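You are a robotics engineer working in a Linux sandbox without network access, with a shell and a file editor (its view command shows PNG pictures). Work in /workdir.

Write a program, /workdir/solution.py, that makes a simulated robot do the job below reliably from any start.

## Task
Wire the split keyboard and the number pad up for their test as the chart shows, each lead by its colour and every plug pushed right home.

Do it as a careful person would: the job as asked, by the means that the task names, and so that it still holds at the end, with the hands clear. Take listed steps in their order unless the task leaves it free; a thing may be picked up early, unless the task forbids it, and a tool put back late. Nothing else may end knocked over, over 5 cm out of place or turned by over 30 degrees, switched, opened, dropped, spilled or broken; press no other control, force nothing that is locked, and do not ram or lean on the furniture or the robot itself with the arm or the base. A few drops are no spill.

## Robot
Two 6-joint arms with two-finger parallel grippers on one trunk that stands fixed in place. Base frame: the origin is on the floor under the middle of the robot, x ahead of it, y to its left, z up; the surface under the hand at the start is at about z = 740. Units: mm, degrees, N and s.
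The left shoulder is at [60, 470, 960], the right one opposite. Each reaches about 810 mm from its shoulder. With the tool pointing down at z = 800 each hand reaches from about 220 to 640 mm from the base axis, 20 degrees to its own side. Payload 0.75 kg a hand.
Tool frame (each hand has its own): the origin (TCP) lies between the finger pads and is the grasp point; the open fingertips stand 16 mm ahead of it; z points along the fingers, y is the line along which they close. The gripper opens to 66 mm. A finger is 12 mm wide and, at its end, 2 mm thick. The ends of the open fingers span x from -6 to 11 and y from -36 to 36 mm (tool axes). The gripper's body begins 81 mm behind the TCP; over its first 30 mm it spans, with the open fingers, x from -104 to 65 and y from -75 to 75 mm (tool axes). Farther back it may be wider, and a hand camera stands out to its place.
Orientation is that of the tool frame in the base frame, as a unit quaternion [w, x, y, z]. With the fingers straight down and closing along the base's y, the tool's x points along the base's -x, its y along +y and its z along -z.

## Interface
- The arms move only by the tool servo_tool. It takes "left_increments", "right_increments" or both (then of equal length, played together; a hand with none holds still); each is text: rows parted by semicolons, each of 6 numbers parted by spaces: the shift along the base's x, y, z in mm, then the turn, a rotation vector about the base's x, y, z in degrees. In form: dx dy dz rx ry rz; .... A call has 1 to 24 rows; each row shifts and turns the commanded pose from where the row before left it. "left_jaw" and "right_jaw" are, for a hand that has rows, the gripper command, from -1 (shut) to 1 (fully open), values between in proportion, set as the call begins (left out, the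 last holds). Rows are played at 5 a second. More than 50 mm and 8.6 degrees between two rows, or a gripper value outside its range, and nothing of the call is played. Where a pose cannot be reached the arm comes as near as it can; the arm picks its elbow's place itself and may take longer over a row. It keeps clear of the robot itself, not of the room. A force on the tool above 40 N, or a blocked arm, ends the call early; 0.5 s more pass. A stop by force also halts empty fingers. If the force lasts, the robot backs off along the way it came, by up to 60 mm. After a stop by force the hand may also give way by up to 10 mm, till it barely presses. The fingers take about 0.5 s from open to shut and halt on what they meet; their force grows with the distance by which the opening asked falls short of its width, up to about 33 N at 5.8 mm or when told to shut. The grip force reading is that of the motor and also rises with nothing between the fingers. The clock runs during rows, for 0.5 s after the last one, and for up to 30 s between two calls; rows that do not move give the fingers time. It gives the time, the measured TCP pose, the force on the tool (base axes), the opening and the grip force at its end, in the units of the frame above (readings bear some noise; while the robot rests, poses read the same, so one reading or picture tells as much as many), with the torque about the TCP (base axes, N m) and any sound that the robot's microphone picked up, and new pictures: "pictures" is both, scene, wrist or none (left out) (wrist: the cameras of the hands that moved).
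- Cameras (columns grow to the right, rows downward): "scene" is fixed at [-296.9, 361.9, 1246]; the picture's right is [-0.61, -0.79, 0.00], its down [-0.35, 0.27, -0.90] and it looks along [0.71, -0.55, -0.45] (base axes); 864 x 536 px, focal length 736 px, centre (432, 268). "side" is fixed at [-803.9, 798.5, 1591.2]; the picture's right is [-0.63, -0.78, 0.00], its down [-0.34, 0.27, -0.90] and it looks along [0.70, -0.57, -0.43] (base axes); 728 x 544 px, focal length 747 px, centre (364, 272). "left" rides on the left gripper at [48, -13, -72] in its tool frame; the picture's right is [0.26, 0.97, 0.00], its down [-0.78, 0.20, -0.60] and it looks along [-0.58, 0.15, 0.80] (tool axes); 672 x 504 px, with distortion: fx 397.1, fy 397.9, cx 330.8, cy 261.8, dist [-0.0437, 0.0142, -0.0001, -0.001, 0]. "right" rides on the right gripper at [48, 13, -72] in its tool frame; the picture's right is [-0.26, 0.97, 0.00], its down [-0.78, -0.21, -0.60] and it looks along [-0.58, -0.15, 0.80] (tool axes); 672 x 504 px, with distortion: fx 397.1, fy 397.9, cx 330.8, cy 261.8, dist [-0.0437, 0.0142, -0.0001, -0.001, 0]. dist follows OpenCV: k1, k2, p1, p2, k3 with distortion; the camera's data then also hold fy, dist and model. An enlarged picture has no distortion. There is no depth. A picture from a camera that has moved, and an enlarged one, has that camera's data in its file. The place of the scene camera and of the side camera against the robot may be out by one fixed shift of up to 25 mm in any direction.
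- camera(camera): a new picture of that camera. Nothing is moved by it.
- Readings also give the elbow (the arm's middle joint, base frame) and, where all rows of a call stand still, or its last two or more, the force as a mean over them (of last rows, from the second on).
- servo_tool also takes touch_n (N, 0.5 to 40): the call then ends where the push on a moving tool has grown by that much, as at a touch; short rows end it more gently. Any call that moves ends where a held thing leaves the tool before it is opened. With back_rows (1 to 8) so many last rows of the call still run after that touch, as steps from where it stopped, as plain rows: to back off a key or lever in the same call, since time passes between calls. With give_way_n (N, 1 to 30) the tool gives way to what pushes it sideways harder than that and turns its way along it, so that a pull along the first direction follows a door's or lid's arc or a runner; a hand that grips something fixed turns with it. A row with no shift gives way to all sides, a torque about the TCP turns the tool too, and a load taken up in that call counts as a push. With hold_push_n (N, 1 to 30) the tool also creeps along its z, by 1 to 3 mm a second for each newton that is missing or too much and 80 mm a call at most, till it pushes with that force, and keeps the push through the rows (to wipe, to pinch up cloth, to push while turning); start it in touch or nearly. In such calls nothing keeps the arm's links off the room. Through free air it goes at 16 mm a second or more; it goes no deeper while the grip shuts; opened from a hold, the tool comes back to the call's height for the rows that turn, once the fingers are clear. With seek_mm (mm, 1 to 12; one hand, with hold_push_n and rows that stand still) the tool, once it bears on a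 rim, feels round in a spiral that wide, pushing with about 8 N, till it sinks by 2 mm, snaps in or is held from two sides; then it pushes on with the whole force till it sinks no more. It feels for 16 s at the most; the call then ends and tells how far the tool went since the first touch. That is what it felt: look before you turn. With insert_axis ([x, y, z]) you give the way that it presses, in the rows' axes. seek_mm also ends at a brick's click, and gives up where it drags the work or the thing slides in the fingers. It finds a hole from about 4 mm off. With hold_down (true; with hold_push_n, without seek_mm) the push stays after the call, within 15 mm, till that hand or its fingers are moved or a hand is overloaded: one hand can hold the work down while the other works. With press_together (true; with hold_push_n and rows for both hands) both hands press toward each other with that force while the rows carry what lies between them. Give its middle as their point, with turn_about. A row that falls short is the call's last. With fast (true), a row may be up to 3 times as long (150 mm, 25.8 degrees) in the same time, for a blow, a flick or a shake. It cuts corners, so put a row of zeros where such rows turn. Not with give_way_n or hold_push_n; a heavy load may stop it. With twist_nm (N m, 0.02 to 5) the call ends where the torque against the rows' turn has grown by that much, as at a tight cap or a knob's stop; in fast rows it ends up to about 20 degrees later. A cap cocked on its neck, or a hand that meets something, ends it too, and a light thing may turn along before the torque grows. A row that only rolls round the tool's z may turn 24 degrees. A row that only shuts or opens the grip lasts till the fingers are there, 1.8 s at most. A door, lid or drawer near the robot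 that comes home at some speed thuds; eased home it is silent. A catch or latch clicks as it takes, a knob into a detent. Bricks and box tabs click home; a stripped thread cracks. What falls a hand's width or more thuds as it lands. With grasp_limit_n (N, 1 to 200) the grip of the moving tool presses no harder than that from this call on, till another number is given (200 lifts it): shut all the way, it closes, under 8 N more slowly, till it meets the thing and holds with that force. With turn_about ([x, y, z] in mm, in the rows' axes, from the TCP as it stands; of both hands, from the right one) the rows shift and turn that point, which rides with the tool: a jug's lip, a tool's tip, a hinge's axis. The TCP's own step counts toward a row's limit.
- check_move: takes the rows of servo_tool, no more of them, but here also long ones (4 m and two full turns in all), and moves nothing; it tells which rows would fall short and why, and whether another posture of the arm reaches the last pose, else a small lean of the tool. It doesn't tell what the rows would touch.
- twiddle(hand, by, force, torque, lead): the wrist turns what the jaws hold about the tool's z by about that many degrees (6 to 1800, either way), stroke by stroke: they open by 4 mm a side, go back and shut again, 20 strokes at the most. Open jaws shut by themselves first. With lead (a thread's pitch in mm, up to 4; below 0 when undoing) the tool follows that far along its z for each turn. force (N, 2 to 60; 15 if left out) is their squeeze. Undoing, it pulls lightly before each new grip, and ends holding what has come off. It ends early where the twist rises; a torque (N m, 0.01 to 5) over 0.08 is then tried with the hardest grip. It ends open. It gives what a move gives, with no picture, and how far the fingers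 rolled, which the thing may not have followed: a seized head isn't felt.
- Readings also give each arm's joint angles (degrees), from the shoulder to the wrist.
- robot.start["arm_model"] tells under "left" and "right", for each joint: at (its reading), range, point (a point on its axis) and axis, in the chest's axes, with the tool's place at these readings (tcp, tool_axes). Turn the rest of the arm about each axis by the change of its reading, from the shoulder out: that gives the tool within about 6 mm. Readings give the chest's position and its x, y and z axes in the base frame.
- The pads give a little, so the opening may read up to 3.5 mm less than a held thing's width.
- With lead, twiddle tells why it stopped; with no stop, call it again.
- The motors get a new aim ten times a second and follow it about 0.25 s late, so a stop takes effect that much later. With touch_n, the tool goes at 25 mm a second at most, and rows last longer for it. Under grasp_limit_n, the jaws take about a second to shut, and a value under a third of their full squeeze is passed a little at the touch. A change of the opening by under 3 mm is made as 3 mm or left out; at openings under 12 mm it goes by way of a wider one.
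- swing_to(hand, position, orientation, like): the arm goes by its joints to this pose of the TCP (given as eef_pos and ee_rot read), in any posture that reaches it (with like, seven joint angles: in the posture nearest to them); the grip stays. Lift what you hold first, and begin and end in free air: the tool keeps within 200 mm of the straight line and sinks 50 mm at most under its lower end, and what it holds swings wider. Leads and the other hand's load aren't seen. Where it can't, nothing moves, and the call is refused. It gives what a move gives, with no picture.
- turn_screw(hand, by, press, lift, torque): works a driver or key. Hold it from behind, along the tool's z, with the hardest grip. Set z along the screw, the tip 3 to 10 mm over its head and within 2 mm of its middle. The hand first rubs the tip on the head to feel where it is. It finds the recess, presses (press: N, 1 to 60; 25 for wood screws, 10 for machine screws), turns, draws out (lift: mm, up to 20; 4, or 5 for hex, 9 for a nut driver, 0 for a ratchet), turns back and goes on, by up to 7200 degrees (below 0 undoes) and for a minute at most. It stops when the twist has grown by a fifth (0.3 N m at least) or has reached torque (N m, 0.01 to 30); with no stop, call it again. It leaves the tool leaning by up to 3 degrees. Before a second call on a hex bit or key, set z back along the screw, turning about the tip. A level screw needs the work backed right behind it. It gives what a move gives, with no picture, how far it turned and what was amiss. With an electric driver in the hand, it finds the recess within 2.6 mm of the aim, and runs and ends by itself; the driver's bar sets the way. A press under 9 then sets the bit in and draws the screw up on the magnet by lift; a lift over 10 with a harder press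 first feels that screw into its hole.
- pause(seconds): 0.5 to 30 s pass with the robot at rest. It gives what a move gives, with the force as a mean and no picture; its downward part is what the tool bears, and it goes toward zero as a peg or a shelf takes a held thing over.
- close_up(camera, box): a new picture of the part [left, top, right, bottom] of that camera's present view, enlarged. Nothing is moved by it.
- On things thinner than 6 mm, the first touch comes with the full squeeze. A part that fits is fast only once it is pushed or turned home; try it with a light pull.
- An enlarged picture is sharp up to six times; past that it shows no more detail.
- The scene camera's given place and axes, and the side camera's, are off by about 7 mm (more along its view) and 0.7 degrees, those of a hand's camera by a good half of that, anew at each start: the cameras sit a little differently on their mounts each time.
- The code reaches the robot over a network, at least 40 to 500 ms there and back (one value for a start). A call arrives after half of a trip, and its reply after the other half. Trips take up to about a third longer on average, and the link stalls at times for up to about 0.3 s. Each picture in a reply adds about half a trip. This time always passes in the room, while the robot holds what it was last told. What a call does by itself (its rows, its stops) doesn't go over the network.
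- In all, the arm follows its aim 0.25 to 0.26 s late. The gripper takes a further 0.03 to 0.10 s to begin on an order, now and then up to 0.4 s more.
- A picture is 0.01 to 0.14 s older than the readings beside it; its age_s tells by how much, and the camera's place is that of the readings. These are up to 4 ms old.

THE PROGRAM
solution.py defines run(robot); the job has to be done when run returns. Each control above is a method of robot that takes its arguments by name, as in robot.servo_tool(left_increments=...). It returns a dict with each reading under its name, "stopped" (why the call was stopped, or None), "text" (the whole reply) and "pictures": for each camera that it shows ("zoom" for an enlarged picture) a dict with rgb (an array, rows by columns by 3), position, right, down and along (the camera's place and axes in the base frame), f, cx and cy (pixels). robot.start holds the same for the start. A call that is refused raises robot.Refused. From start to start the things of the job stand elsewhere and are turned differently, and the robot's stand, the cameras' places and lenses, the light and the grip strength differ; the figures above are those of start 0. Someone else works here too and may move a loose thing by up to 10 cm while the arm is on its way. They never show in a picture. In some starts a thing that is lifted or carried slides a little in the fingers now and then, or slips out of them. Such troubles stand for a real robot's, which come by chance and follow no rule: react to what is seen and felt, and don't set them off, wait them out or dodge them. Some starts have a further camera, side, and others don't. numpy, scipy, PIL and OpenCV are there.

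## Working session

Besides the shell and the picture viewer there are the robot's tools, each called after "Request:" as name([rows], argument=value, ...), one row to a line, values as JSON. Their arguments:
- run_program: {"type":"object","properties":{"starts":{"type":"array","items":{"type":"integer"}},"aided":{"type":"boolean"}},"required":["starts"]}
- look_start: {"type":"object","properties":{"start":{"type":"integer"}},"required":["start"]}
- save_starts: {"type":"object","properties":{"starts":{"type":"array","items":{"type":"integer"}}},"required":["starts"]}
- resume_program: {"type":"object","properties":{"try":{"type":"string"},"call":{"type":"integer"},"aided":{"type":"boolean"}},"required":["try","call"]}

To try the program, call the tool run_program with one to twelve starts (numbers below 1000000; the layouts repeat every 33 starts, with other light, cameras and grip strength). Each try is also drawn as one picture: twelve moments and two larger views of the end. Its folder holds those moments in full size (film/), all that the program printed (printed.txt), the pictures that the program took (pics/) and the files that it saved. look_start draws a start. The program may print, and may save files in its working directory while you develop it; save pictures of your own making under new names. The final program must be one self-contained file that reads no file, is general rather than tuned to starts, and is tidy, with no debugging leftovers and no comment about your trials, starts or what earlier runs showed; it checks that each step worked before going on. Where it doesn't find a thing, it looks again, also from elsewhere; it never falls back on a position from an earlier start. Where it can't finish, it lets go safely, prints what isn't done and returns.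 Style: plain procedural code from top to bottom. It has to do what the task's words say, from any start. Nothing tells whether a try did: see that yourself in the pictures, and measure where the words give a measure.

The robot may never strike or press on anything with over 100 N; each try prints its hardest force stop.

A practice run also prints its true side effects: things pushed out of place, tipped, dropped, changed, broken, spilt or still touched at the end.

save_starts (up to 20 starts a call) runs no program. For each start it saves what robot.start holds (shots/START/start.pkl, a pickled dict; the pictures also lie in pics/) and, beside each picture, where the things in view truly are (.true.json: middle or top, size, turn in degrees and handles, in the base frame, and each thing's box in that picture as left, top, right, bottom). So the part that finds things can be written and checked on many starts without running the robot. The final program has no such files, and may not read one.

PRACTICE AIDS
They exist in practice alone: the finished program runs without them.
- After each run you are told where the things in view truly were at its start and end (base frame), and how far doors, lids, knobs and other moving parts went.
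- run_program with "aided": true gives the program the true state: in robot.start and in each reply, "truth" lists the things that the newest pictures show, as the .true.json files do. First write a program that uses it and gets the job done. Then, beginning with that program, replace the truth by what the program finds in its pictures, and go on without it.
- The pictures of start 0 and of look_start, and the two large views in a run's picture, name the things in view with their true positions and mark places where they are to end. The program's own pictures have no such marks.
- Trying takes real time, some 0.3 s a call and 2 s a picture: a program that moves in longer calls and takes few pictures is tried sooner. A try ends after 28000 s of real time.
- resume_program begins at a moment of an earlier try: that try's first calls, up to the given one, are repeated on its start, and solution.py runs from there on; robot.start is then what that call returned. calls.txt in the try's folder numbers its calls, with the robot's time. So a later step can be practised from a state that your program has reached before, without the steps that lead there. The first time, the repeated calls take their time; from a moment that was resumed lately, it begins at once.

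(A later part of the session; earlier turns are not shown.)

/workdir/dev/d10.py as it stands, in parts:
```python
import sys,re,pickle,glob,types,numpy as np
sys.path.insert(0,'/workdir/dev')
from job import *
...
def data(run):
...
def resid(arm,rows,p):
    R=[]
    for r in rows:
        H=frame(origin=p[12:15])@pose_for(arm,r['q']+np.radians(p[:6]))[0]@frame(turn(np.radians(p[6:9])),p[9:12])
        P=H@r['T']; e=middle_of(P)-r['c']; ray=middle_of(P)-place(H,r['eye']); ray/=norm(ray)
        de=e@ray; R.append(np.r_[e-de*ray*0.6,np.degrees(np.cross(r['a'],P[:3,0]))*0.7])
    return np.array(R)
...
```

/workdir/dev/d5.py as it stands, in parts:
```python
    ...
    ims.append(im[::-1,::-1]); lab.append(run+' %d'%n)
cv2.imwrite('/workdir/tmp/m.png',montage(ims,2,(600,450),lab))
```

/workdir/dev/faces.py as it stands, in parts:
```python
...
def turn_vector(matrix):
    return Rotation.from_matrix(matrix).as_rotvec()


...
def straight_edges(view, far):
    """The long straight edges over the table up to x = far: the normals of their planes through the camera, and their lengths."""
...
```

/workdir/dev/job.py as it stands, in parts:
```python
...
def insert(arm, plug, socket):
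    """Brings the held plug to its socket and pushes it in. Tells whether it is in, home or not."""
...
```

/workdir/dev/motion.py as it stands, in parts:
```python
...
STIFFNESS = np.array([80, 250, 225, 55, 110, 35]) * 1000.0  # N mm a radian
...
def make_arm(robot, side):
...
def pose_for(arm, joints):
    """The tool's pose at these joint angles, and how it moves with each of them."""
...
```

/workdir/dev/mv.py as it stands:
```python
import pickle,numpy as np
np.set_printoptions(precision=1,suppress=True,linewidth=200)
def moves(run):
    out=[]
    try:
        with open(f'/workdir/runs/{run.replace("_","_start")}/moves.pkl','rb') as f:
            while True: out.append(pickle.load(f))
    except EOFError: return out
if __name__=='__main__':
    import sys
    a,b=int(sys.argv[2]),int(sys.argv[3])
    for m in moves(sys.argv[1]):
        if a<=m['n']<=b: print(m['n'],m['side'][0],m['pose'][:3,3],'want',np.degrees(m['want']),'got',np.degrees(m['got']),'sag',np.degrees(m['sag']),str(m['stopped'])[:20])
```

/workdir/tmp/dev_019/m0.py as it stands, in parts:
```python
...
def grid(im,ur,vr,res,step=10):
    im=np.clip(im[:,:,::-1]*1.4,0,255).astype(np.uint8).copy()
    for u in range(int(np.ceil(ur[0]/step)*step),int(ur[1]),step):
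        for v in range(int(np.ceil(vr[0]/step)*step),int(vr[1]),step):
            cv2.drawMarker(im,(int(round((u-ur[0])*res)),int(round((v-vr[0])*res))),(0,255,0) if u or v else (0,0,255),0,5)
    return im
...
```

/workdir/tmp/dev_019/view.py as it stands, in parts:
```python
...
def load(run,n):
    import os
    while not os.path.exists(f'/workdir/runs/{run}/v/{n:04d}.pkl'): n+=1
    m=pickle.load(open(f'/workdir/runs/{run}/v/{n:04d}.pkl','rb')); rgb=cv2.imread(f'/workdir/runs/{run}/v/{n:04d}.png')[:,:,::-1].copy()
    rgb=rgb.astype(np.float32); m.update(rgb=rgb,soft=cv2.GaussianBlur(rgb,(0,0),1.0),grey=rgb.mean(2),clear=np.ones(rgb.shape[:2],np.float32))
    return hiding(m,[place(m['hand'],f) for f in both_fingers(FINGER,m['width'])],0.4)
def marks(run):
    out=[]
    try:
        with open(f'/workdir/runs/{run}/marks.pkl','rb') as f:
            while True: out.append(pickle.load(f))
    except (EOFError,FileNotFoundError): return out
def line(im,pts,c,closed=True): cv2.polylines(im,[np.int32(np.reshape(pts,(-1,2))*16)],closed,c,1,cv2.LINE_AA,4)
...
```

```bash
cd /workdir; cat > dev/d11.py <<'E'
import sys; a=sys.argv[1:]; sys.argv=sys.argv[:1]; sys.path.insert(0,'/workdir/dev')
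from d10 import *
from view import load
PRIOR=np.radians([0.7,0.5,0.7,3,2,3])
def fit(arm,edges):
    off=np.zeros(6)
    for width in np.radians([5,3,2,1.2,0.8,0.5,0.5,0.4]):
        rows=[]
        for joints,normals,lengths in edges:
            pose,slope=pose_for(arm,joints+off); n=normals@pose[:3,:3].T; k=abs(n).argmin(1); m=n[np.arange(len(n)),k]
            w=np.sqrt(lengths/100)/np.radians(1)/(1+(m/width)**2)
            rows.append(np.c_[np.cross(n,np.eye(3)[k])@slope[3:],m]*w[:,None])
        rows=np.vstack(rows+[np.c_[np.eye(6),off]/PRIOR[:,None]])
        off=off-np.linalg.lstsq(rows[:,:6],rows[:,6])[0]
    return off
for run in a:
    run=run.replace('_','_start'); D_=data(run); last={}
    for n,tag,d in marks(run):
        if tag=='face' and n<100: last[n]=d
    for side,rows in D_.items():
        arm=make_arm(types.SimpleNamespace(start=s),side); E=[]; F=[]
        for n,d in last.items():
            v=load(run,n)
            if v['side']!=side or v['focal'][0]>500: continue
            nr,l=straight_edges(v,d['pose'][0,3]+100); E.append((v['joints'],nr@v['hand'][:3,:3],l)); F.append((v['joints'],inverse(v['hand'])@d['pose'],len(d['centres'])))
        off=fit(arm,E)
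        f=least_squares(lambda x:resid(arm,rows,np.r_[np.degrees(off),np.zeros(6),x]).ravel(),np.zeros(3),loss='soft_l1')
        R=resid(arm,rows,np.r_[np.degrees(off),np.zeros(6),f.x])
        print(run,side,np.degrees(off).round(1),'first',np.degrees(fit(arm,E[:1])).round(1),'plugs rms pos %.1f rot %.1f'%(np.sqrt((R[:,:3]**2).sum(1).mean()),np.sqrt((R[:,3:]**2).sum(1).mean())/0.7),f.x.round(1))
        print('     ',' '.join('%d%s'%(k,np.degrees(turn_vector((pose_for(arm,q+off)[0]@T)[:3,:3])).round(1)) for q,T,k in F).replace('  ',' '))
E
cd tmp; python ../dev/d11.py 020_0 020_9 020_30 020_4
```

```text
020_start0 left [ 0.   0.   0.   2.7 -0.   0.4] first [-0.1  0.   0.   2.7  0.2  1.9] plugs rms pos 2.9 rot 1.1 [5.  4.5 2.6]
      4[ 0.7 -0.9 -1.2] 4[ 0.3 -0.3 0.5] 6[-0.6 0.5 -0.6] 6[-0.7 0.4 -0.6]
020_start0 right [ 0.1  0.1  0.3  0.8  0.2 -4.7] first [ 0.2  0.1  0.1 -0.8  0.3 -3.1] plugs rms pos 3.8 rot 3.1 [ 5.4 -1.   3.1]
      15[-0. -0.1 0.1] 6[-0.2 -0.3 -0.2] 4[ 0.2 -0.4 -1.3] 4[-0.  0. -0.4] 15[ 0.3 -0.1 0.2] 15[0.2 0.2 0.1] 15[0.2 0. 0.1] 15[0. 0.2 0.2] 7[0.1 0.5 0.2] 7[0.1 0.4 0.2]
020_start9 left [-0.1  0.   0.  -3.9  0.7 -1. ] first [ 0.   0.   0.  -2.1  0.4 -1.4] plugs rms pos 3.3 rot 0.9 [ -3.8 -10.3  -1.8]
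      4[ 0.4 -0.7 -1.4] 4[ 0.2 -0.1 -0.5] 6[-0.6 -0.2 -0.4] 6[-0.6 -0.2 -0.6] 6[-0.3 -0.5 -0.4]
020_start9 right [ 0.2 -0.1 -0.1 -0.1  0.2 -1. ] first [ 0.1  0.   0.   0.1 -0.1 -1.2] plugs rms pos 3.1 rot 2.3 [ 0.  -0.8 -0.9]
      15[-0.1 -0.5 -0. ] 4[ 0.2 -0.4 -0.4] 4[-0. -0.2 0.3] 15[ 0.1 -0.1 0.1] 15[-0.1 -0.1 -0.2] 15[-0.2 -0.2 -0.1] 15[-0.2 0.  0. ] 7[-0. -0.1 0. ] 7[ 0. -0.2 -0. ]
020_start30 left [ 0.2  0.   0.  -0.4 -0.2 -2.2] first [ 0.1  0.   0.1 -0.1 -0.3 -2. ] plugs rms pos 2.5 rot 1.5 [ 0.6 -1.1  0.2]
      4[-0. -0.4 -0.4] 4[ 0.4 -0.5 0.6] 6[-0.1 0.2 -6.3] 6[-0.6 -0.1 -0.5] 6[-0.1 -0.2 -0.3]
020_start30 right [ 0.   0.   0.1 -2.4  1.  -2.6] first [ 0.1  0.1  0.1 -2.   0.9 -2.7] plugs rms pos 4.5 rot 2.5 [-0.5  3.4 -0.5]
      15[-0.1 -0.7 0.1] 4[ 0.2 -1.2 0.3] 4[-0.1 -0.5 0.1] 15[ 0. -0.2 0. ] 15[ 0. -0.4 -0. ] 15[-0.2 -0.4 -0.1] 15[-0.2 -0.1 0. ] 7[0.1 0. 0.1] 7[0.2 0. 0.2]
020_start4 left [-0.  -0.  -0.1 -4.7  1.3  0.1] first [ 0.1  0.1  0.1 -2.6  0.6 -3.2] plugs rms pos 2.4 rot 2.6 [-6.8 -9.1 -2. ]
      4[-1.1 1.9 1.3] 4[-1.1 1.9 1.4] 4[-0.8 2.1 1.9] 4[-0.3 0.5 -1.1] 6[-0.1 -0.7 0.7] 6[-0.2 -1.7 -0.9]
020_start4 right [ 0.1  0.   0.1  1.  -0.6  0.1] first [ 0.  -0.  -0.1  0.5 -0.6  0.3] plugs rms pos 3.2 rot 1.6 [-0.9 -4.4  0.6]
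      15[ 0.  0.1 -0.1] 6[ 0.1 -0.1 1.6] 4[ 0.6 -0.2 0.3] 4[0.3 0.2 0.3] 15[0.2 0.3 0.1] 15[ 0.1 0.2 -0.1] 15[-0.  0.2 -0. ] 15[-0.1 0.3 0. ] 7[-0.  0.3 0.3] 7[-0.2 0.4 0.1]
```

```bash
cd /workdir; cat > dev/d12.py <<'E'
import sys,pickle,glob,types; sys.path.insert(0,'/workdir/dev')
from job import *
from mv import moves
import matplotlib; matplotlib.use('Agg'); import matplotlib.pyplot as plt
fig,ax=plt.subplots(4,6,figsize=(16,9))
for r,(run,side) in enumerate((('020_9','left'),('020_9','right'),('020_30','right'),('020_4','left'))):
    ms=[m for m in moves(run) if m['free'] and not m['stopped'] and m['side']==side]
    lag=np.degrees([m['aim']-m['got'] for m in ms]); ch=np.degrees([m['change'] for m in ms]); tr=np.degrees([m['got']-m['before'] for m in ms])
    rad=np.array([norm(m['pose'][:2,3]-(60,470 if side=='left' else -470)) for m in ms])
    for j in range(6):
        ok=(abs(ch[:,j])>0.5)&(abs(tr[:,j])>0.3)&(ch[:,j]*tr[:,j]>0)
        ax[r,j].scatter(rad[ok],lag[ok,j],c=np.where(ch[ok,j]>0,'r','b'),s=7); ax[r,j].set_ylim(-2.2,2.2); ax[r,j].grid(); ax[r,j].set_title(f'{run} {side} j{j+1}',fontsize=8)
plt.tight_layout(); plt.savefig('/workdir/tmp/m.png',dpi=85)
E
cd tmp; python ../dev/d12.py
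```

```text
Traceback (most recent call last):
  File "/workdir/tmp/../dev/d12.py", line 4, in <module>
    import matplotlib; matplotlib.use('Agg'); import matplotlib.pyplot as plt
    ^^^^^^^^^^^^^^^^^
ModuleNotFoundError: No module named 'matplotlib'
```

View /workdir/tmp/m.png

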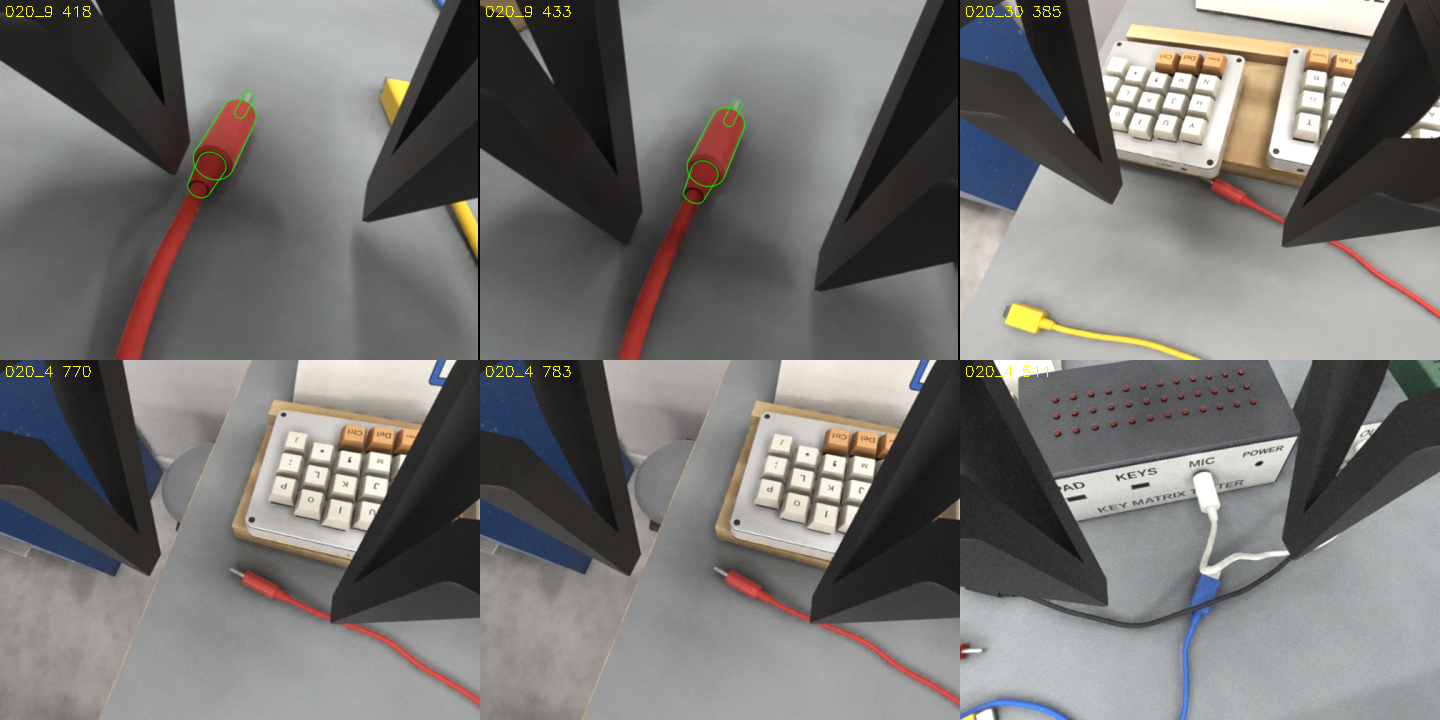

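```bash
cd /workdir; cat > dev/d12.py <<'E'
import sys,pickle,glob,types; sys.path.insert(0,'/workdir/dev')
from job import *
from mv import moves
W,H=220,200; im=np.full((4*H,6*W,3),255,np.uint8)
for r,(run,side) in enumerate((('020_9','left'),('020_9','right'),('020_30','right'),('020_4','left'))):
    ms=[m for m in moves(run) if m['free'] and not m['stopped'] and m['side']==side]
    lag=np.degrees([m['aim']-m['got'] for m in ms]); ch=np.degrees([m['change'] for m in ms]); tr=np.degrees([m['got']-m['before'] for m in ms])
    rad=np.array([norm(m['pose'][:2,3]-(60,470 if side=='left' else -470)) for m in ms])
    big=abs(tr).max(1)>6
    for j in range(6):
        ok=(abs(ch[:,j])>0.5)&(abs(tr[:,j])>0.3)&(ch[:,j]*tr[:,j]>0)
        cv2.rectangle(im,(j*W,r*H),(j*W+W,r*H+H),(0,0,0))
        for g in (-1,0,1): cv2.line(im,(j*W,r*H+H//2-g*50),(j*W+W,r*H+H//2-g*50),(200,200,200))
        cv2.putText(im,f'{run} {side} j{j+1}',(j*W+4,r*H+12),0,0.4,(0,0,0))
        for x,y,c,b in zip(rad[ok],lag[ok,j],ch[ok,j],big[ok]):
            if abs(y)<2: cv2.circle(im,(int(j*W+(x-150)/550*W),int(r*H+H/2-y*50)),2,(0,0,255) if c>0 else (255,0,0),1 if b else -1)
cv2.imwrite('/workdir/tmp/m.png',im)
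E
cd tmp; python ../dev/d12.py
```

```text
(no output)
```

View /workdir/tmp/m.png

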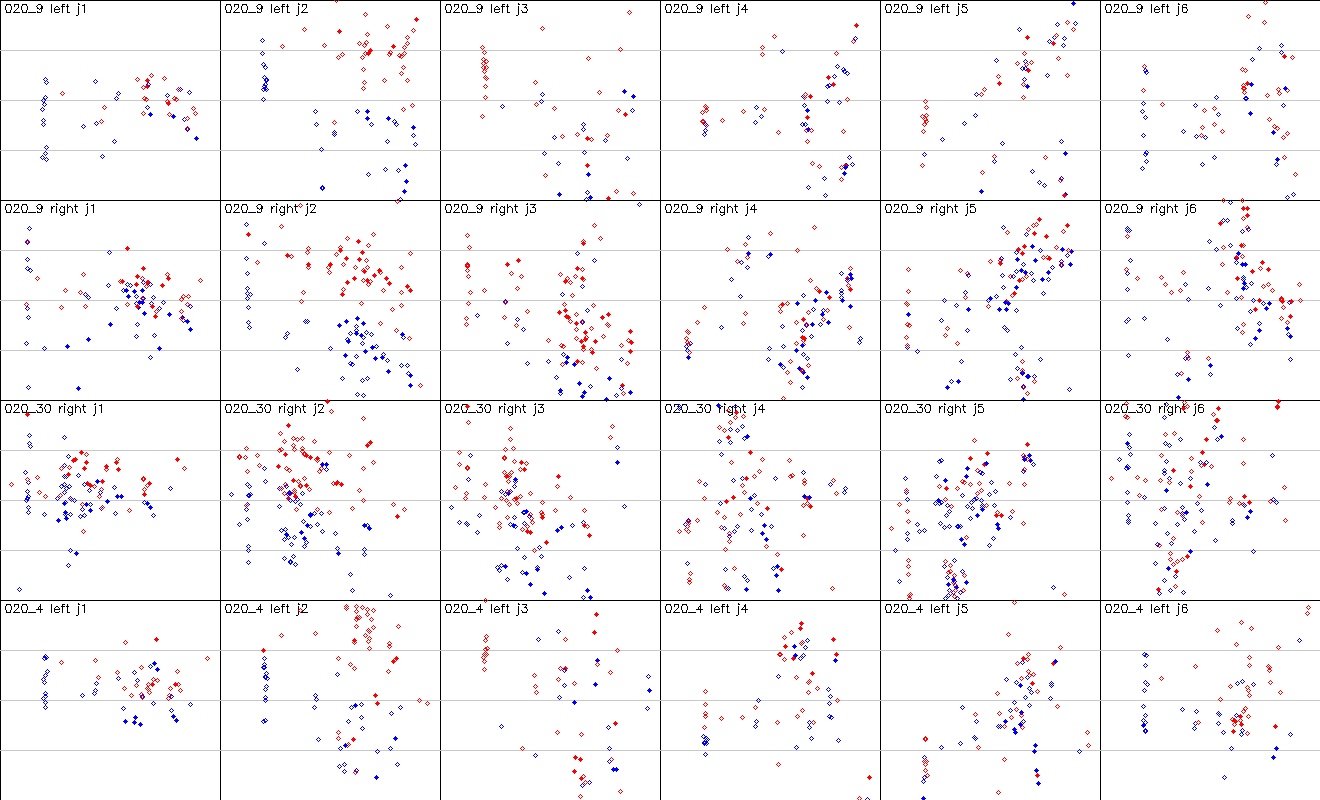

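```bash
cd /workdir; cat > dev/d13.py <<'E'
import sys,pickle,glob,types; sys.path.insert(0,'/workdir/dev')
from job import *
from mv import moves
from scipy.optimize import least_squares
s=pickle.load(open(sorted(glob.glob('/workdir/shots/*/start.pkl'))[0],'rb'))
for run,side in (('020_9','left'),('020_9','right'),('020_30','right'),('020_4','left'),('020_4','right'),('020_0','left')):
    arm=make_arm(types.SimpleNamespace(start=s),side)
    allm=[m for m in moves(run) if m['side']==side]; stop=next((m['n'] for m in allm if m['stopped']),9999)
    ms=[m for m in allm if m['free'] and not m['stopped']]
    err=np.array([norm(pose_for(arm,m['want'])[0][:3,3]-pose_for(arm,m['got'])[0][:3,3]) for m in ms]); big=np.array([abs(m['got']-m['before']).max()>0.1 for m in ms])
    print(run,side,'first stop',stop,'big moves err pct50/90/max',np.percentile(err[big],(50,90,100)).round(1),'small',np.percentile(err[~big],(50,90,100)).round(1))
    ms=[m for m in ms if m['n']<stop and m['got'][4]>0.3]
    A=[];B=[];J_=[]
    for m in ms:
        P,J=pose_for(arm,m['got']); Ji=inverse(J); tr=m['got']-m['before']; ch=m['change']
        ok=(abs(ch)>0.009)&(abs(tr)>0.005)&(ch*tr>0)
        T=Ji@np.block([[np.eye(3),np.zeros((3,3))],[np.zeros((3,3)),P[:3,:3]*np.pi/180]])
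        com=P[:3,:3]@[0,0,-90]; g=(J[2]+np.cross(J[3:].T,com)[:,2])/STIFFNESS  # load at the hand
        q=m['got']
        for j in np.flatnonzero(ok):
            e=np.eye(6)[j]
            A.append(np.r_[np.degrees(T[j]),e*np.sign(ch[j])/2,e*np.degrees(g[j]),e[1]*np.sin(q[1]),e[1]*np.cos(q[1]), e[1]*np.sign(ch[j])*J[2,1]/500/2, e[2]*np.sign(ch[j])*J[2,2]/500/2]); B.append(np.degrees(m['aim'][j]-m['got'][j])); J_.append(j)
    A=np.array(A);B=np.array(B);J_=np.array(J_)
    for name,cols in (('offset+slack',list(range(12))),('+gravity',list(range(22)))):
        x=least_squares(lambda x:np.r_[(A[:,cols]@x-B)/0.15,x*0.1],np.zeros(len(cols)),loss='soft_l1').x
        r=A[:,cols]@x-B; print('   ',name,x.round(1),'mad',np.array([np.median(abs(r[J_==j]))*1.48 for j in range(6)]).round(2).tolist())
E
cd tmp; python ../dev/d13.py
```

```text
020_9 left first stop 9999 big moves err pct50/90/max [ 5.6 20.4 32.1] small [1.8 4.8 8.8]
    offset+slack [ 0.6  1.9 -5.4 -1.   0.8  0.   0.3  1.   0.8  0.2 -0.1  0.7] mad [0.35, 0.86, 0.76, 0.21, 0.58, 0.41]
    +gravity [  1.5   1.7 -11.1  -1.2   1.1  -0.    0.3   0.5   0.4   0.1   0.2   0.6   0.    0.6   5.4   6.1   6.2   0.   -1.2  -1.   -1.   -0.2] mad [0.32, 0.27, 0.4, 0.23, 0.42, 0.49]
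020_9 right first stop 9999 big moves err pct50/90/max [ 4.6 12.7 35. ] small [2.1 4.  7.2]
    offset+slack [-0.4 -1.8 -2.2  0.9  0.6  0.1  0.3  1.3  0.6  0.2  0.6  0.4] mad [0.29, 0.84, 0.73, 0.27, 0.68, 0.41]
    +gravity [-0.6 -2.  -6.7  1.   0.9  0.1  0.3  0.8  1.6  0.2  0.4  0.5  0.   7.1  7.2  7.3 11.4 -0.  -0.8  0.  -0.7  1.1] mad [0.3, 0.32, 0.43, 0.28, 0.4, 0.41]
020_30 right first stop 257 big moves err pct50/90/max [ 3.4  7.4 26.8] small [1.4 3.1 4.3]
    offset+slack [-0.2 -0.6 -2.9  0.8  0.6  0.1  0.3  0.9  0.8  0.4  0.6  0.5] mad [0.2, 0.47, 0.48, 0.41, 0.59, 0.39]
    +gravity [-0.4 -0.5 -6.5  0.9  0.9  0.   0.3  0.3  0.4  0.3  0.3  0.5 -0.  -1.1  7.3  4.5  4.   0.  -1.1 -0.8 -1.4 -1.3] mad [0.19, 0.12, 0.16, 0.35, 0.3, 0.34]
020_4 left first stop 905 big moves err pct50/90/max [ 5.4 18.2 21.2] small [ 2.   5.  12.1]
    offset+slack [-0.3 -0.5 -7.  -1.   0.   0.1  0.4  1.2  0.3  0.3  0.4  0.6] mad [0.27, 0.86, 1.28, 0.47, 0.72, 0.34]
    +gravity [ -0.6  -0.8 -10.8  -1.2   0.2   0.1   0.4   1.3  -0.3   0.2   0.3   0.6   0.  -30.3  12.7   4.4  34.1  -0.1  -4.1  -2.7  -0.6  -2.6] mad [0.26, 0.49, 0.54, 0.55, 0.51, 0.42]
020_4 right first stop 257 big moves err pct50/90/max [  4.4  11.9 110.1] small [ 2.  10.9 17.8]
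    offset+slack [-1.1 -0.6 -4.9  0.4  0.7  0.1  0.5  0.6  0.5  0.3  0.3  0.5] mad [0.21, 0.4, 0.39, 0.23, 0.42, 0.39]
    +gravity [-2.  -1.  -8.6  0.5  1.1  0.1  0.5 -0.   0.6  0.2  0.1  0.5  0.   7.4  9.8  4.9  0.8 -0.  -0.3 -0.1 -1.7 -0.4] mad [0.19, 0.14, 0.2, 0.19, 0.3, 0.28]
020_0 left first stop 576 big moves err pct50/90/max [ 8.4 17.3 56.7] small [ 1.6 10.4 13.4]
    offset+slack [ 0.4  0.6 -8.5 -1.   0.7 -0.   0.4  1.   1.   0.4  0.3  0.7] mad [0.15, 0.45, 0.8, 0.21, 0.46, 0.3]
    +gravity [  1.1   0.3 -12.7  -1.2   0.9  -0.    0.4   0.4  -0.1   0.3   0.2   0.7  -0.   11.6   5.8   1.9  -1.6   0.    0.1   0.1  -1.2  -2. ] mad [0.14, 0.17, 0.32, 0.26, 0.26, 0.35]
```

```bash
cd /workdir/dev; ls -la; wc -l faces.py plugs.py fingers.py motion.py devices.py table.py job.py hooks.py 2>/dev/null; cat motion.py
```

```text
total 312
drwxr-xr-x 3 agent agent  4096 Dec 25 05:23 .
drwxr-xr-x 8 agent agent  4096 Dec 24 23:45 ..
drwxr-xr-x 2 agent agent  4096 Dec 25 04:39 __pycache__
-rw-r--r-- 1 agent agent   969 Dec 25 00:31 a1.py
-rw-r--r-- 1 agent agent   468 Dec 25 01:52 a2.py
-rw-r--r-- 1 agent agent  2835 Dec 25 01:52 a3.py
-rw-r--r-- 1 agent agent   916 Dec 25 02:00 a4.py
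-rw-r--r-- 1 agent agent   853 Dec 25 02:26 b1.py
-rw-r--r-- 1 agent agent   550 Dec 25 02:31 b2.py
-rw-r--r-- 1 agent agent  2520 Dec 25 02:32 b3.py
-rw-r--r-- 1 agent agent  1962 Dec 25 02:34 b4.py
-rw-r--r-- 1 agent agent   643 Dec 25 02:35 b5.py
-rw-r--r-- 1 agent agent  1300 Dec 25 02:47 b6.py
-rw-r--r-- 1 agent agent   678 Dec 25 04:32 build.py
-rw-r--r-- 1 agent agent   787 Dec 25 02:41 c1.py
-rw-r--r-- 1 agent agent  1086 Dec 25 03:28 c2.py
-rw-r--r-- 1 agent agent  1822 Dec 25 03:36 d1.py
-rw-r--r-- 1 agent agent  2086 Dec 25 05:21 d10.py
-rw-r--r-- 1 agent agent  1836 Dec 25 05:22 d11.py
-rw-r--r-- 1 agent agent  1157 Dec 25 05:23 d12.py
-rw-r--r-- 1 agent agent  2037 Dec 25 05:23 d13.py
-rw-r--r-- 1 agent agent  1233 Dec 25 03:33 d2.py
-rw-r--r-- 1 agent agent  2141 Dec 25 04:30 d3.py
-rw-r--r-- 1 agent agent  2321 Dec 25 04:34 d4.py
-rw-r--r-- 1 agent agent   789 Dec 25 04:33 d5.py
-rw-r--r-- 1 agent agent   858 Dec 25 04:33 d6.py
-rw-r--r-- 1 agent agent  1240 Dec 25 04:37 d7.py
-rw-r--r-- 1 agent agent   708 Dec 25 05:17 d8.py
-rw-r--r-- 1 agent agent  1274 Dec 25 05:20 d9.py
-rw-r--r-- 1 agent agent  9162 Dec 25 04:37 devices.py
-rw-r--r-- 1 agent agent   518 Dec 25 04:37 edit.py
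-rw-r--r-- 1 agent agent  1813 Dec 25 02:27 experiment.py
-rw-r--r-- 1 agent agent 14329 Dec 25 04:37 faces.py
-rw-r--r-- 1 agent agent  2131 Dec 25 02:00 fingers.py
-rw-r--r-- 1 agent agent  3968 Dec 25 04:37 hooks.py
-rw-r--r-- 1 agent agent 14753 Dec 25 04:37 job.py
-rw-r--r-- 1 agent agent  1566 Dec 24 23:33 kin.py
-rw-r--r-- 1 agent agent  3011 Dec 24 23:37 lib.py
-rwxr-xr-x 1 agent agent   349 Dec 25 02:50 log.sh
-rw-r--r-- 1 agent agent  2503 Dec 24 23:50 m0.py
-rw-r--r-- 1 agent agent  1575 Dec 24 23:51 m1.py
-rw-r--r-- 1 agent agent 10800 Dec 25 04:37 motion.py
-rw-r--r-- 1 agent agent   580 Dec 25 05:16 mv.py
-rw-r--r-- 1 agent agent   982 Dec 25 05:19 picks.py
-rw-r--r-- 1 agent agent 10806 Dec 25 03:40 plugs.py
-rw-r--r-- 1 agent agent   682 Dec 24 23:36 show.py
-rw-r--r-- 1 agent agent  1255 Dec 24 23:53 t1.py
-rw-r--r-- 1 agent agent   772 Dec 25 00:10 t10.py
-rw-r--r-- 1 agent agent  3110 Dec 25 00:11 t11.py
-rw-r--r-- 1 agent agent   548 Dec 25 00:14 t12.py
-rw-r--r-- 1 agent agent   698 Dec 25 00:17 t13.py
-rw-r--r-- 1 agent agent  1122 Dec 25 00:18 t14.py
-rw-r--r-- 1 agent agent  1330 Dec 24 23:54 t2.py
-rw-r--r-- 1 agent agent  1276 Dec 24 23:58 t3.py
-rw-r--r-- 1 agent agent  1360 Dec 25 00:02 t4.py
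-rw-r--r-- 1 agent agent  1003 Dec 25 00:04 t5.py
-rw-r--r-- 1 agent agent  1082 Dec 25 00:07 t6.py
-rw-r--r-- 1 agent agent  1688 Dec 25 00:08 t7.py
-rw-r--r-- 1 agent agent  2311 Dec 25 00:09 t8.py
-rw-r--r-- 1 agent agent  1330 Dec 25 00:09 t9.py
-rw-r--r-- 1 agent agent 16574 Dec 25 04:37 table.py
-rw-r--r-- 1 agent agent  2412 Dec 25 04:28 view.py
  286 faces.py
  178 plugs.py
   38 fingers.py
  207 motion.py
  168 devices.py
  300 table.py
  285 job.py
   65 hooks.py
 1527 total
from fingers import *  # DEV

# ---------------------------------------------------------------- moving the arms

DOWN = np.diag([-1.0, 1.0, -1.0])
JOINTS = [0, 1, 3, 4, 5, 6]  # which of the seven angles that are read belong to joints that move
SLACK = np.radians([0.6, 1.3, 0.85, 0.55, 0.3, 0.3])  # how far a joint's aim can swing before friction lets it follow
STIFFNESS = np.array([80, 250, 225, 55, 110, 35]) * 1000.0  # N mm a radian
OPEN = 66.0
GRIPPER = np.array(list(itertools.product((-104, 57), (-75, 75), (-81, -111))))  # the corners of its body, in the tool frame
CAMERA = np.array([(68, -30, -62), (68, 30, -62)])


def hand_pose(position, yaw=0.0, tilt=0.0, lean=0.0):
    """Fingers down, tilted forward, leant to the side and then turned about the vertical (degrees)."""
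    yaw, tilt, lean = np.radians([yaw, tilt, lean])
    return frame(turn([0, 0, yaw]) @ turn([lean, 0, 0]) @ turn([0, -tilt, 0]) @ DOWN, position)


def read_pose(reply, side):
    return frame(Rotation.from_quat(np.roll(reply[side + '_ee_rot'], -1)).as_matrix(), reply[side + '_eef_pos'])


def make_arm(robot, side):
    model, chest = robot.start['arm_model'][side], np.array(robot.start['chest position'])
    axes = np.array(model['axis'])[JOINTS]
    pose = read_pose(robot.start, side)
    mount = inverse(pose) @ make_view(robot.start['pictures'][side])['pose']
    arm = {'robot': robot, 'side': side, 'axes': axes / norm(axes, axis=1)[:, None],
           'pivots': np.array(model['point'])[JOINTS] + chest, 'rest': np.radians(model['at'])[JOINTS],
           'limits': np.radians(model['range'])[JOINTS].T,
           'tool': frame(Rotation.from_matrix(np.array(model['tool_axes']).T).as_matrix(), model['tcp'] + chest),
           'aim': pose, 'sag': np.zeros(6), 'slack': SLACK, 'twist': np.eye(4), 'edges': [], 'snapped': False, 'wall': -np.inf,
           'stated mount': mount, 'mount': mount, 'view': make_view(robot.start['pictures'][side])}
    note(arm, robot.start)
    return arm


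def note(arm, reply):
    """Takes over the readings of a reply."""
    side = arm['side']
    arm['pose'], arm['width'] = read_pose(reply, side) @ arm['twist'], reply[side + '_width']
    arm['force'] = np.array(reply.get(side + '_mean force', reply[side + '_force']))
    arm['joints'] = joints_for(arm, arm['pose'], np.radians(reply[side + '_joint angles'])[JOINTS])[0]


def pose_for(arm, joints):
    """The tool's pose at these joint angles, and how it moves with each of them."""
    pose, axes, pivots = np.eye(4), [], []
    for axis, pivot, swing in zip(arm['axes'], arm['pivots'], turn(arm['axes'] * (joints - arm['rest'])[:, None])):
        axes.append(pose[:3, :3] @ axis)
        pivots.append(place(pose, pivot))
        pose = pose @ frame(swing, pivot - swing @ pivot)
    pose = pose @ arm['tool']
    return pose, np.vstack([np.cross(axes, pose[:3, 3] - pivots).T, np.transpose(axes)])


def difference(start, end):
    """The shift and the turn from one pose to another, in the base's axes."""
    return np.r_[end[:3, 3] - start[:3, 3], turn_vector(end[:3, :3] @ start[:3, :3].T)]


def joints_for(arm, pose, joints):
    """The joint angles for a pose that lie nearest to the given ones, and whether they reach it."""
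    scale = np.array([1, 1, 1, 200, 200, 200.0])
    for _ in range(50):
        now, slope = pose_for(arm, joints)
        miss, slope = difference(now, pose) * scale, slope * scale[:, None]
        if norm(miss) < 0.002:
            break
        damping = np.eye(6) * (1 + 10 * norm(miss))
        joints = np.clip(joints + np.linalg.solve(slope.T @ slope + damping, slope.T @ miss), *arm['limits'])
    return joints, norm(miss) < 0.1


def elbow_bend(arm, pose):
    """How many degrees the elbow is bent at a pose; 0 if a joint has no room there or the gripper would meet the stand or the wall."""
    x, y, _ = place(pose, GRIPPER).min(0)
    if x < (180 if pose[2, 3] < 800 else 150) or y < arm['wall'] + 5:
        return 0
    out, sense = pose[:3, 3] - arm['pivots'][0], arm['axes'][0, 2]
    swing = np.degrees(np.arctan2(out[1], out[0])) * sense
    joints, reached = joints_for(arm, pose, np.radians([swing, 30, 90, 0, 55, swing - sense * heading(pose)]))
    room = np.minimum(joints - arm['limits'][0], arm['limits'][1] - joints)
    return np.degrees(joints[2]) if reached and room.min() > np.radians(4) and joints[4] > np.radians(8) else 0


def can_reach(arm, pose):
    return elbow_bend(arm, pose) > 0


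def route(start, end, stride):
    """Evenly spaced poses up to end; the hand turns about the vertical by way of straight ahead."""
    yaws = np.radians([heading(start), heading(end)])
    first, last = (turn([0, 0, -yaw]) @ pose[:3, :3] for yaw, pose in zip(yaws, (start, end)))
    rest, shift = turn_vector(last @ first.T), end[:3, 3] - start[:3, 3]
    count = int(max(norm(shift) / stride, np.degrees(abs(yaws[1] - yaws[0]) + norm(rest)) / 8)) + 1
    return [frame(turn([0, 0, np.interp(share, (0, 1), yaws)]) @ turn(share * rest) @ first, start[:3, 3] + share * shift)
            for share in np.arange(1, count + 1) / count]


def play(arm, poses, opening=None, **options):
    """Plays the poses as rows. Gives the reply of the last call."""
    side = arm['side']
    if opening is not None:
        options[side + '_jaw'] = float(np.clip(2 * opening / OPEN - 1, -1, 1))
    for first in range(0, len(poses), 24):
        part = [arm['aim']] + poses[first:first + 24]
        rows = [difference(a, b) * [1, 1, 1, *np.degrees([1, 1, 1])] for a, b in zip(part, part[1:])]
        options[side + '_increments'] = '; '.join(' '.join('%.4f' % value for value in row) for row in rows)
        reply = arm['robot'].servo_tool(**options)
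        note(arm, reply)
        halted = reply['stopped'] or 'out of reach' in reply['text']
        arm['aim'] = arm['pose'] if halted else part[-1]
        arm['snapped'] |= 'snap' in reply['text']
        trace_move(arm, reply, options, len(rows))  # DEV
        if halted:
            reply['stopped'] = halted
            break
    return reply


def aim_for(arm, joints, change, push=(0, 0, 0)):
    """What to command so that the soft joints, coming by this change, rest at these angles and give this push."""
    load = pose_for(arm, joints)[1][:3].T @ push
    way = np.clip(change / np.radians(0.08), -1, 1)
    return pose_for(arm, joints + arm['sag'] + way * arm['slack'] / 2 + load / STIFFNESS)[0]


def learn_lag(arm, travel, change):
    """Learns from where the joints have come to rest, after this travel with this last change, how they lag behind their aim."""
    lag = joints_for(arm, arm['aim'], arm['joints'])[0] - arm['joints'] - arm['sag']
    way = np.where(abs(change) > np.radians(0.3), change, travel)
    followed = np.minimum(abs(travel), abs(way)) > np.radians(0.12)
    way = np.sign(np.where(followed, way, lag))
    error = (lag - way * arm['slack'] / 2) * (followed | (abs(lag) > arm['slack'] / 2))
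    far = np.interp(np.degrees(abs(travel).max()), (3, 20), (0, 1))
    arm['sag'] = arm['sag'] + error * (0.4 + 0.6 * far)
    arm['slack'] = np.clip(arm['slack'] + error * way * 0.5 * (1 - far), 0.6 * SLACK, 2.5 * SLACK)


def go(arm, *targets, opening=None, stride=45, push=(0, 0, 0), free=True):
    """Moves through the targets; in free air it learns from how the joints lag. Gives the reply."""
    poses, before, joints, start = [], arm['joints'], arm['joints'], arm['pose']
    for target in targets:
        for pose in route(start, target, 100):
            coming, joints = joints, joints_for(arm, pose, joints)[0]
        change, start = joints - coming, target
        poses += route(poses[-1] if poses else arm['aim'], aim_for(arm, joints, change, push), stride)
    reply = play(arm, poses + poses[-1:], opening)
    if free and not reply['stopped']:
        learn_lag(arm, arm['joints'] - before, change)
    trace_go(arm, before, joints, change, push, free, reply)  # DEV
    return reply


def settle(arm, target, within, tries=3, point=(0, 0, 0), **options):
    """Goes to the target and corrects till a point of the tool lies within so many millimetres along each axis."""
    for _ in range(tries):
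        go(arm, target, **options)
        if (abs(place(arm['pose'], point) - place(target, point)) < within).all():
            break


def look(arm, point=None, zoom=1.0):
    """A picture of the hand's camera; with a point, enlarged around that."""
    side = arm['side']
    if point is None:
        view = make_view(arm['robot'].camera(camera=side)['pictures'][side])
    else:
        size = np.array(arm['view']['grey'].shape[::-1])
        spot = pixels({**arm['view'], 'pose': arm['pose'] @ arm['mount']}, point)
        corner = np.clip(spot - size / zoom / 2, 0, size - size / zoom)
        box = [int(value) for value in np.r_[corner, corner + size / zoom]]
        view = make_view(arm['robot'].close_up(camera=side, box=box)['pictures']['zoom'])
    view['hand'] = view['pose'] @ inverse(arm['stated mount']) @ arm['twist']
    view['pose'] = view['hand'] @ arm['mount']
    view = hiding(view, [place(view['hand'], finger) for finger in both_fingers(FINGER, arm['width'])], 0.4)
    trace_view(arm, view)  # DEV
    return view


def untwist(arm):
    """Finds how the hand is turned from its reading, by the edges seen from around here: most run along the base's axes."""
    places, axes, normals, lengths = (np.concatenate(column) for column in zip(*arm['edges']))
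    weights, twist, rows = lengths * np.exp(-norm(places - arm['pose'][:3, 3], axis=1) / 150), np.eye(3), np.arange(len(lengths))
    for width in np.radians([5, 3, 2, 1.2, 0.8, 0.5, 0.5, 0.4]):
        misses = np.einsum('kij,kj->ki', axes, normals @ twist.T)
        nearest = abs(misses).argmin(1)
        misses, slope = misses[rows, nearest], np.cross(normals @ twist.T, axes[rows, nearest])
        weighted = slope.T * weights / (1 + (misses / width) ** 2) ** 2
        twist = turn(-np.linalg.solve(weighted @ slope + np.eye(3), weighted @ misses + turn_vector(twist))) @ twist
    for key in ('pose', 'aim', 'tool', 'twist'):
        arm[key] = arm[key] @ inverse(arm['twist']) @ frame(twist)
    say('twist', arm['side'], np.degrees(turn_vector(twist)))  # DEV


def look_square(arm, far):
    """A picture of the hand's camera, whose straight edges up to x = far are first used to untwist the hand."""
    view = look(arm)
    read, (normals, lengths) = view['hand'] @ inverse(arm['twist']), straight_edges(view, far)
    arm['edges'].append((np.tile(read[:3, 3], (len(lengths), 1)), np.tile(read[:3, :3], (len(lengths), 1, 1)),
                         normals @ view['hand'][:3, :3], lengths))
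    untwist(arm)
    view.update(hand=read @ arm['twist'], pose=read @ arm['twist'] @ arm['mount'])
    trace_view(arm, view)  # DEV
    return view
```

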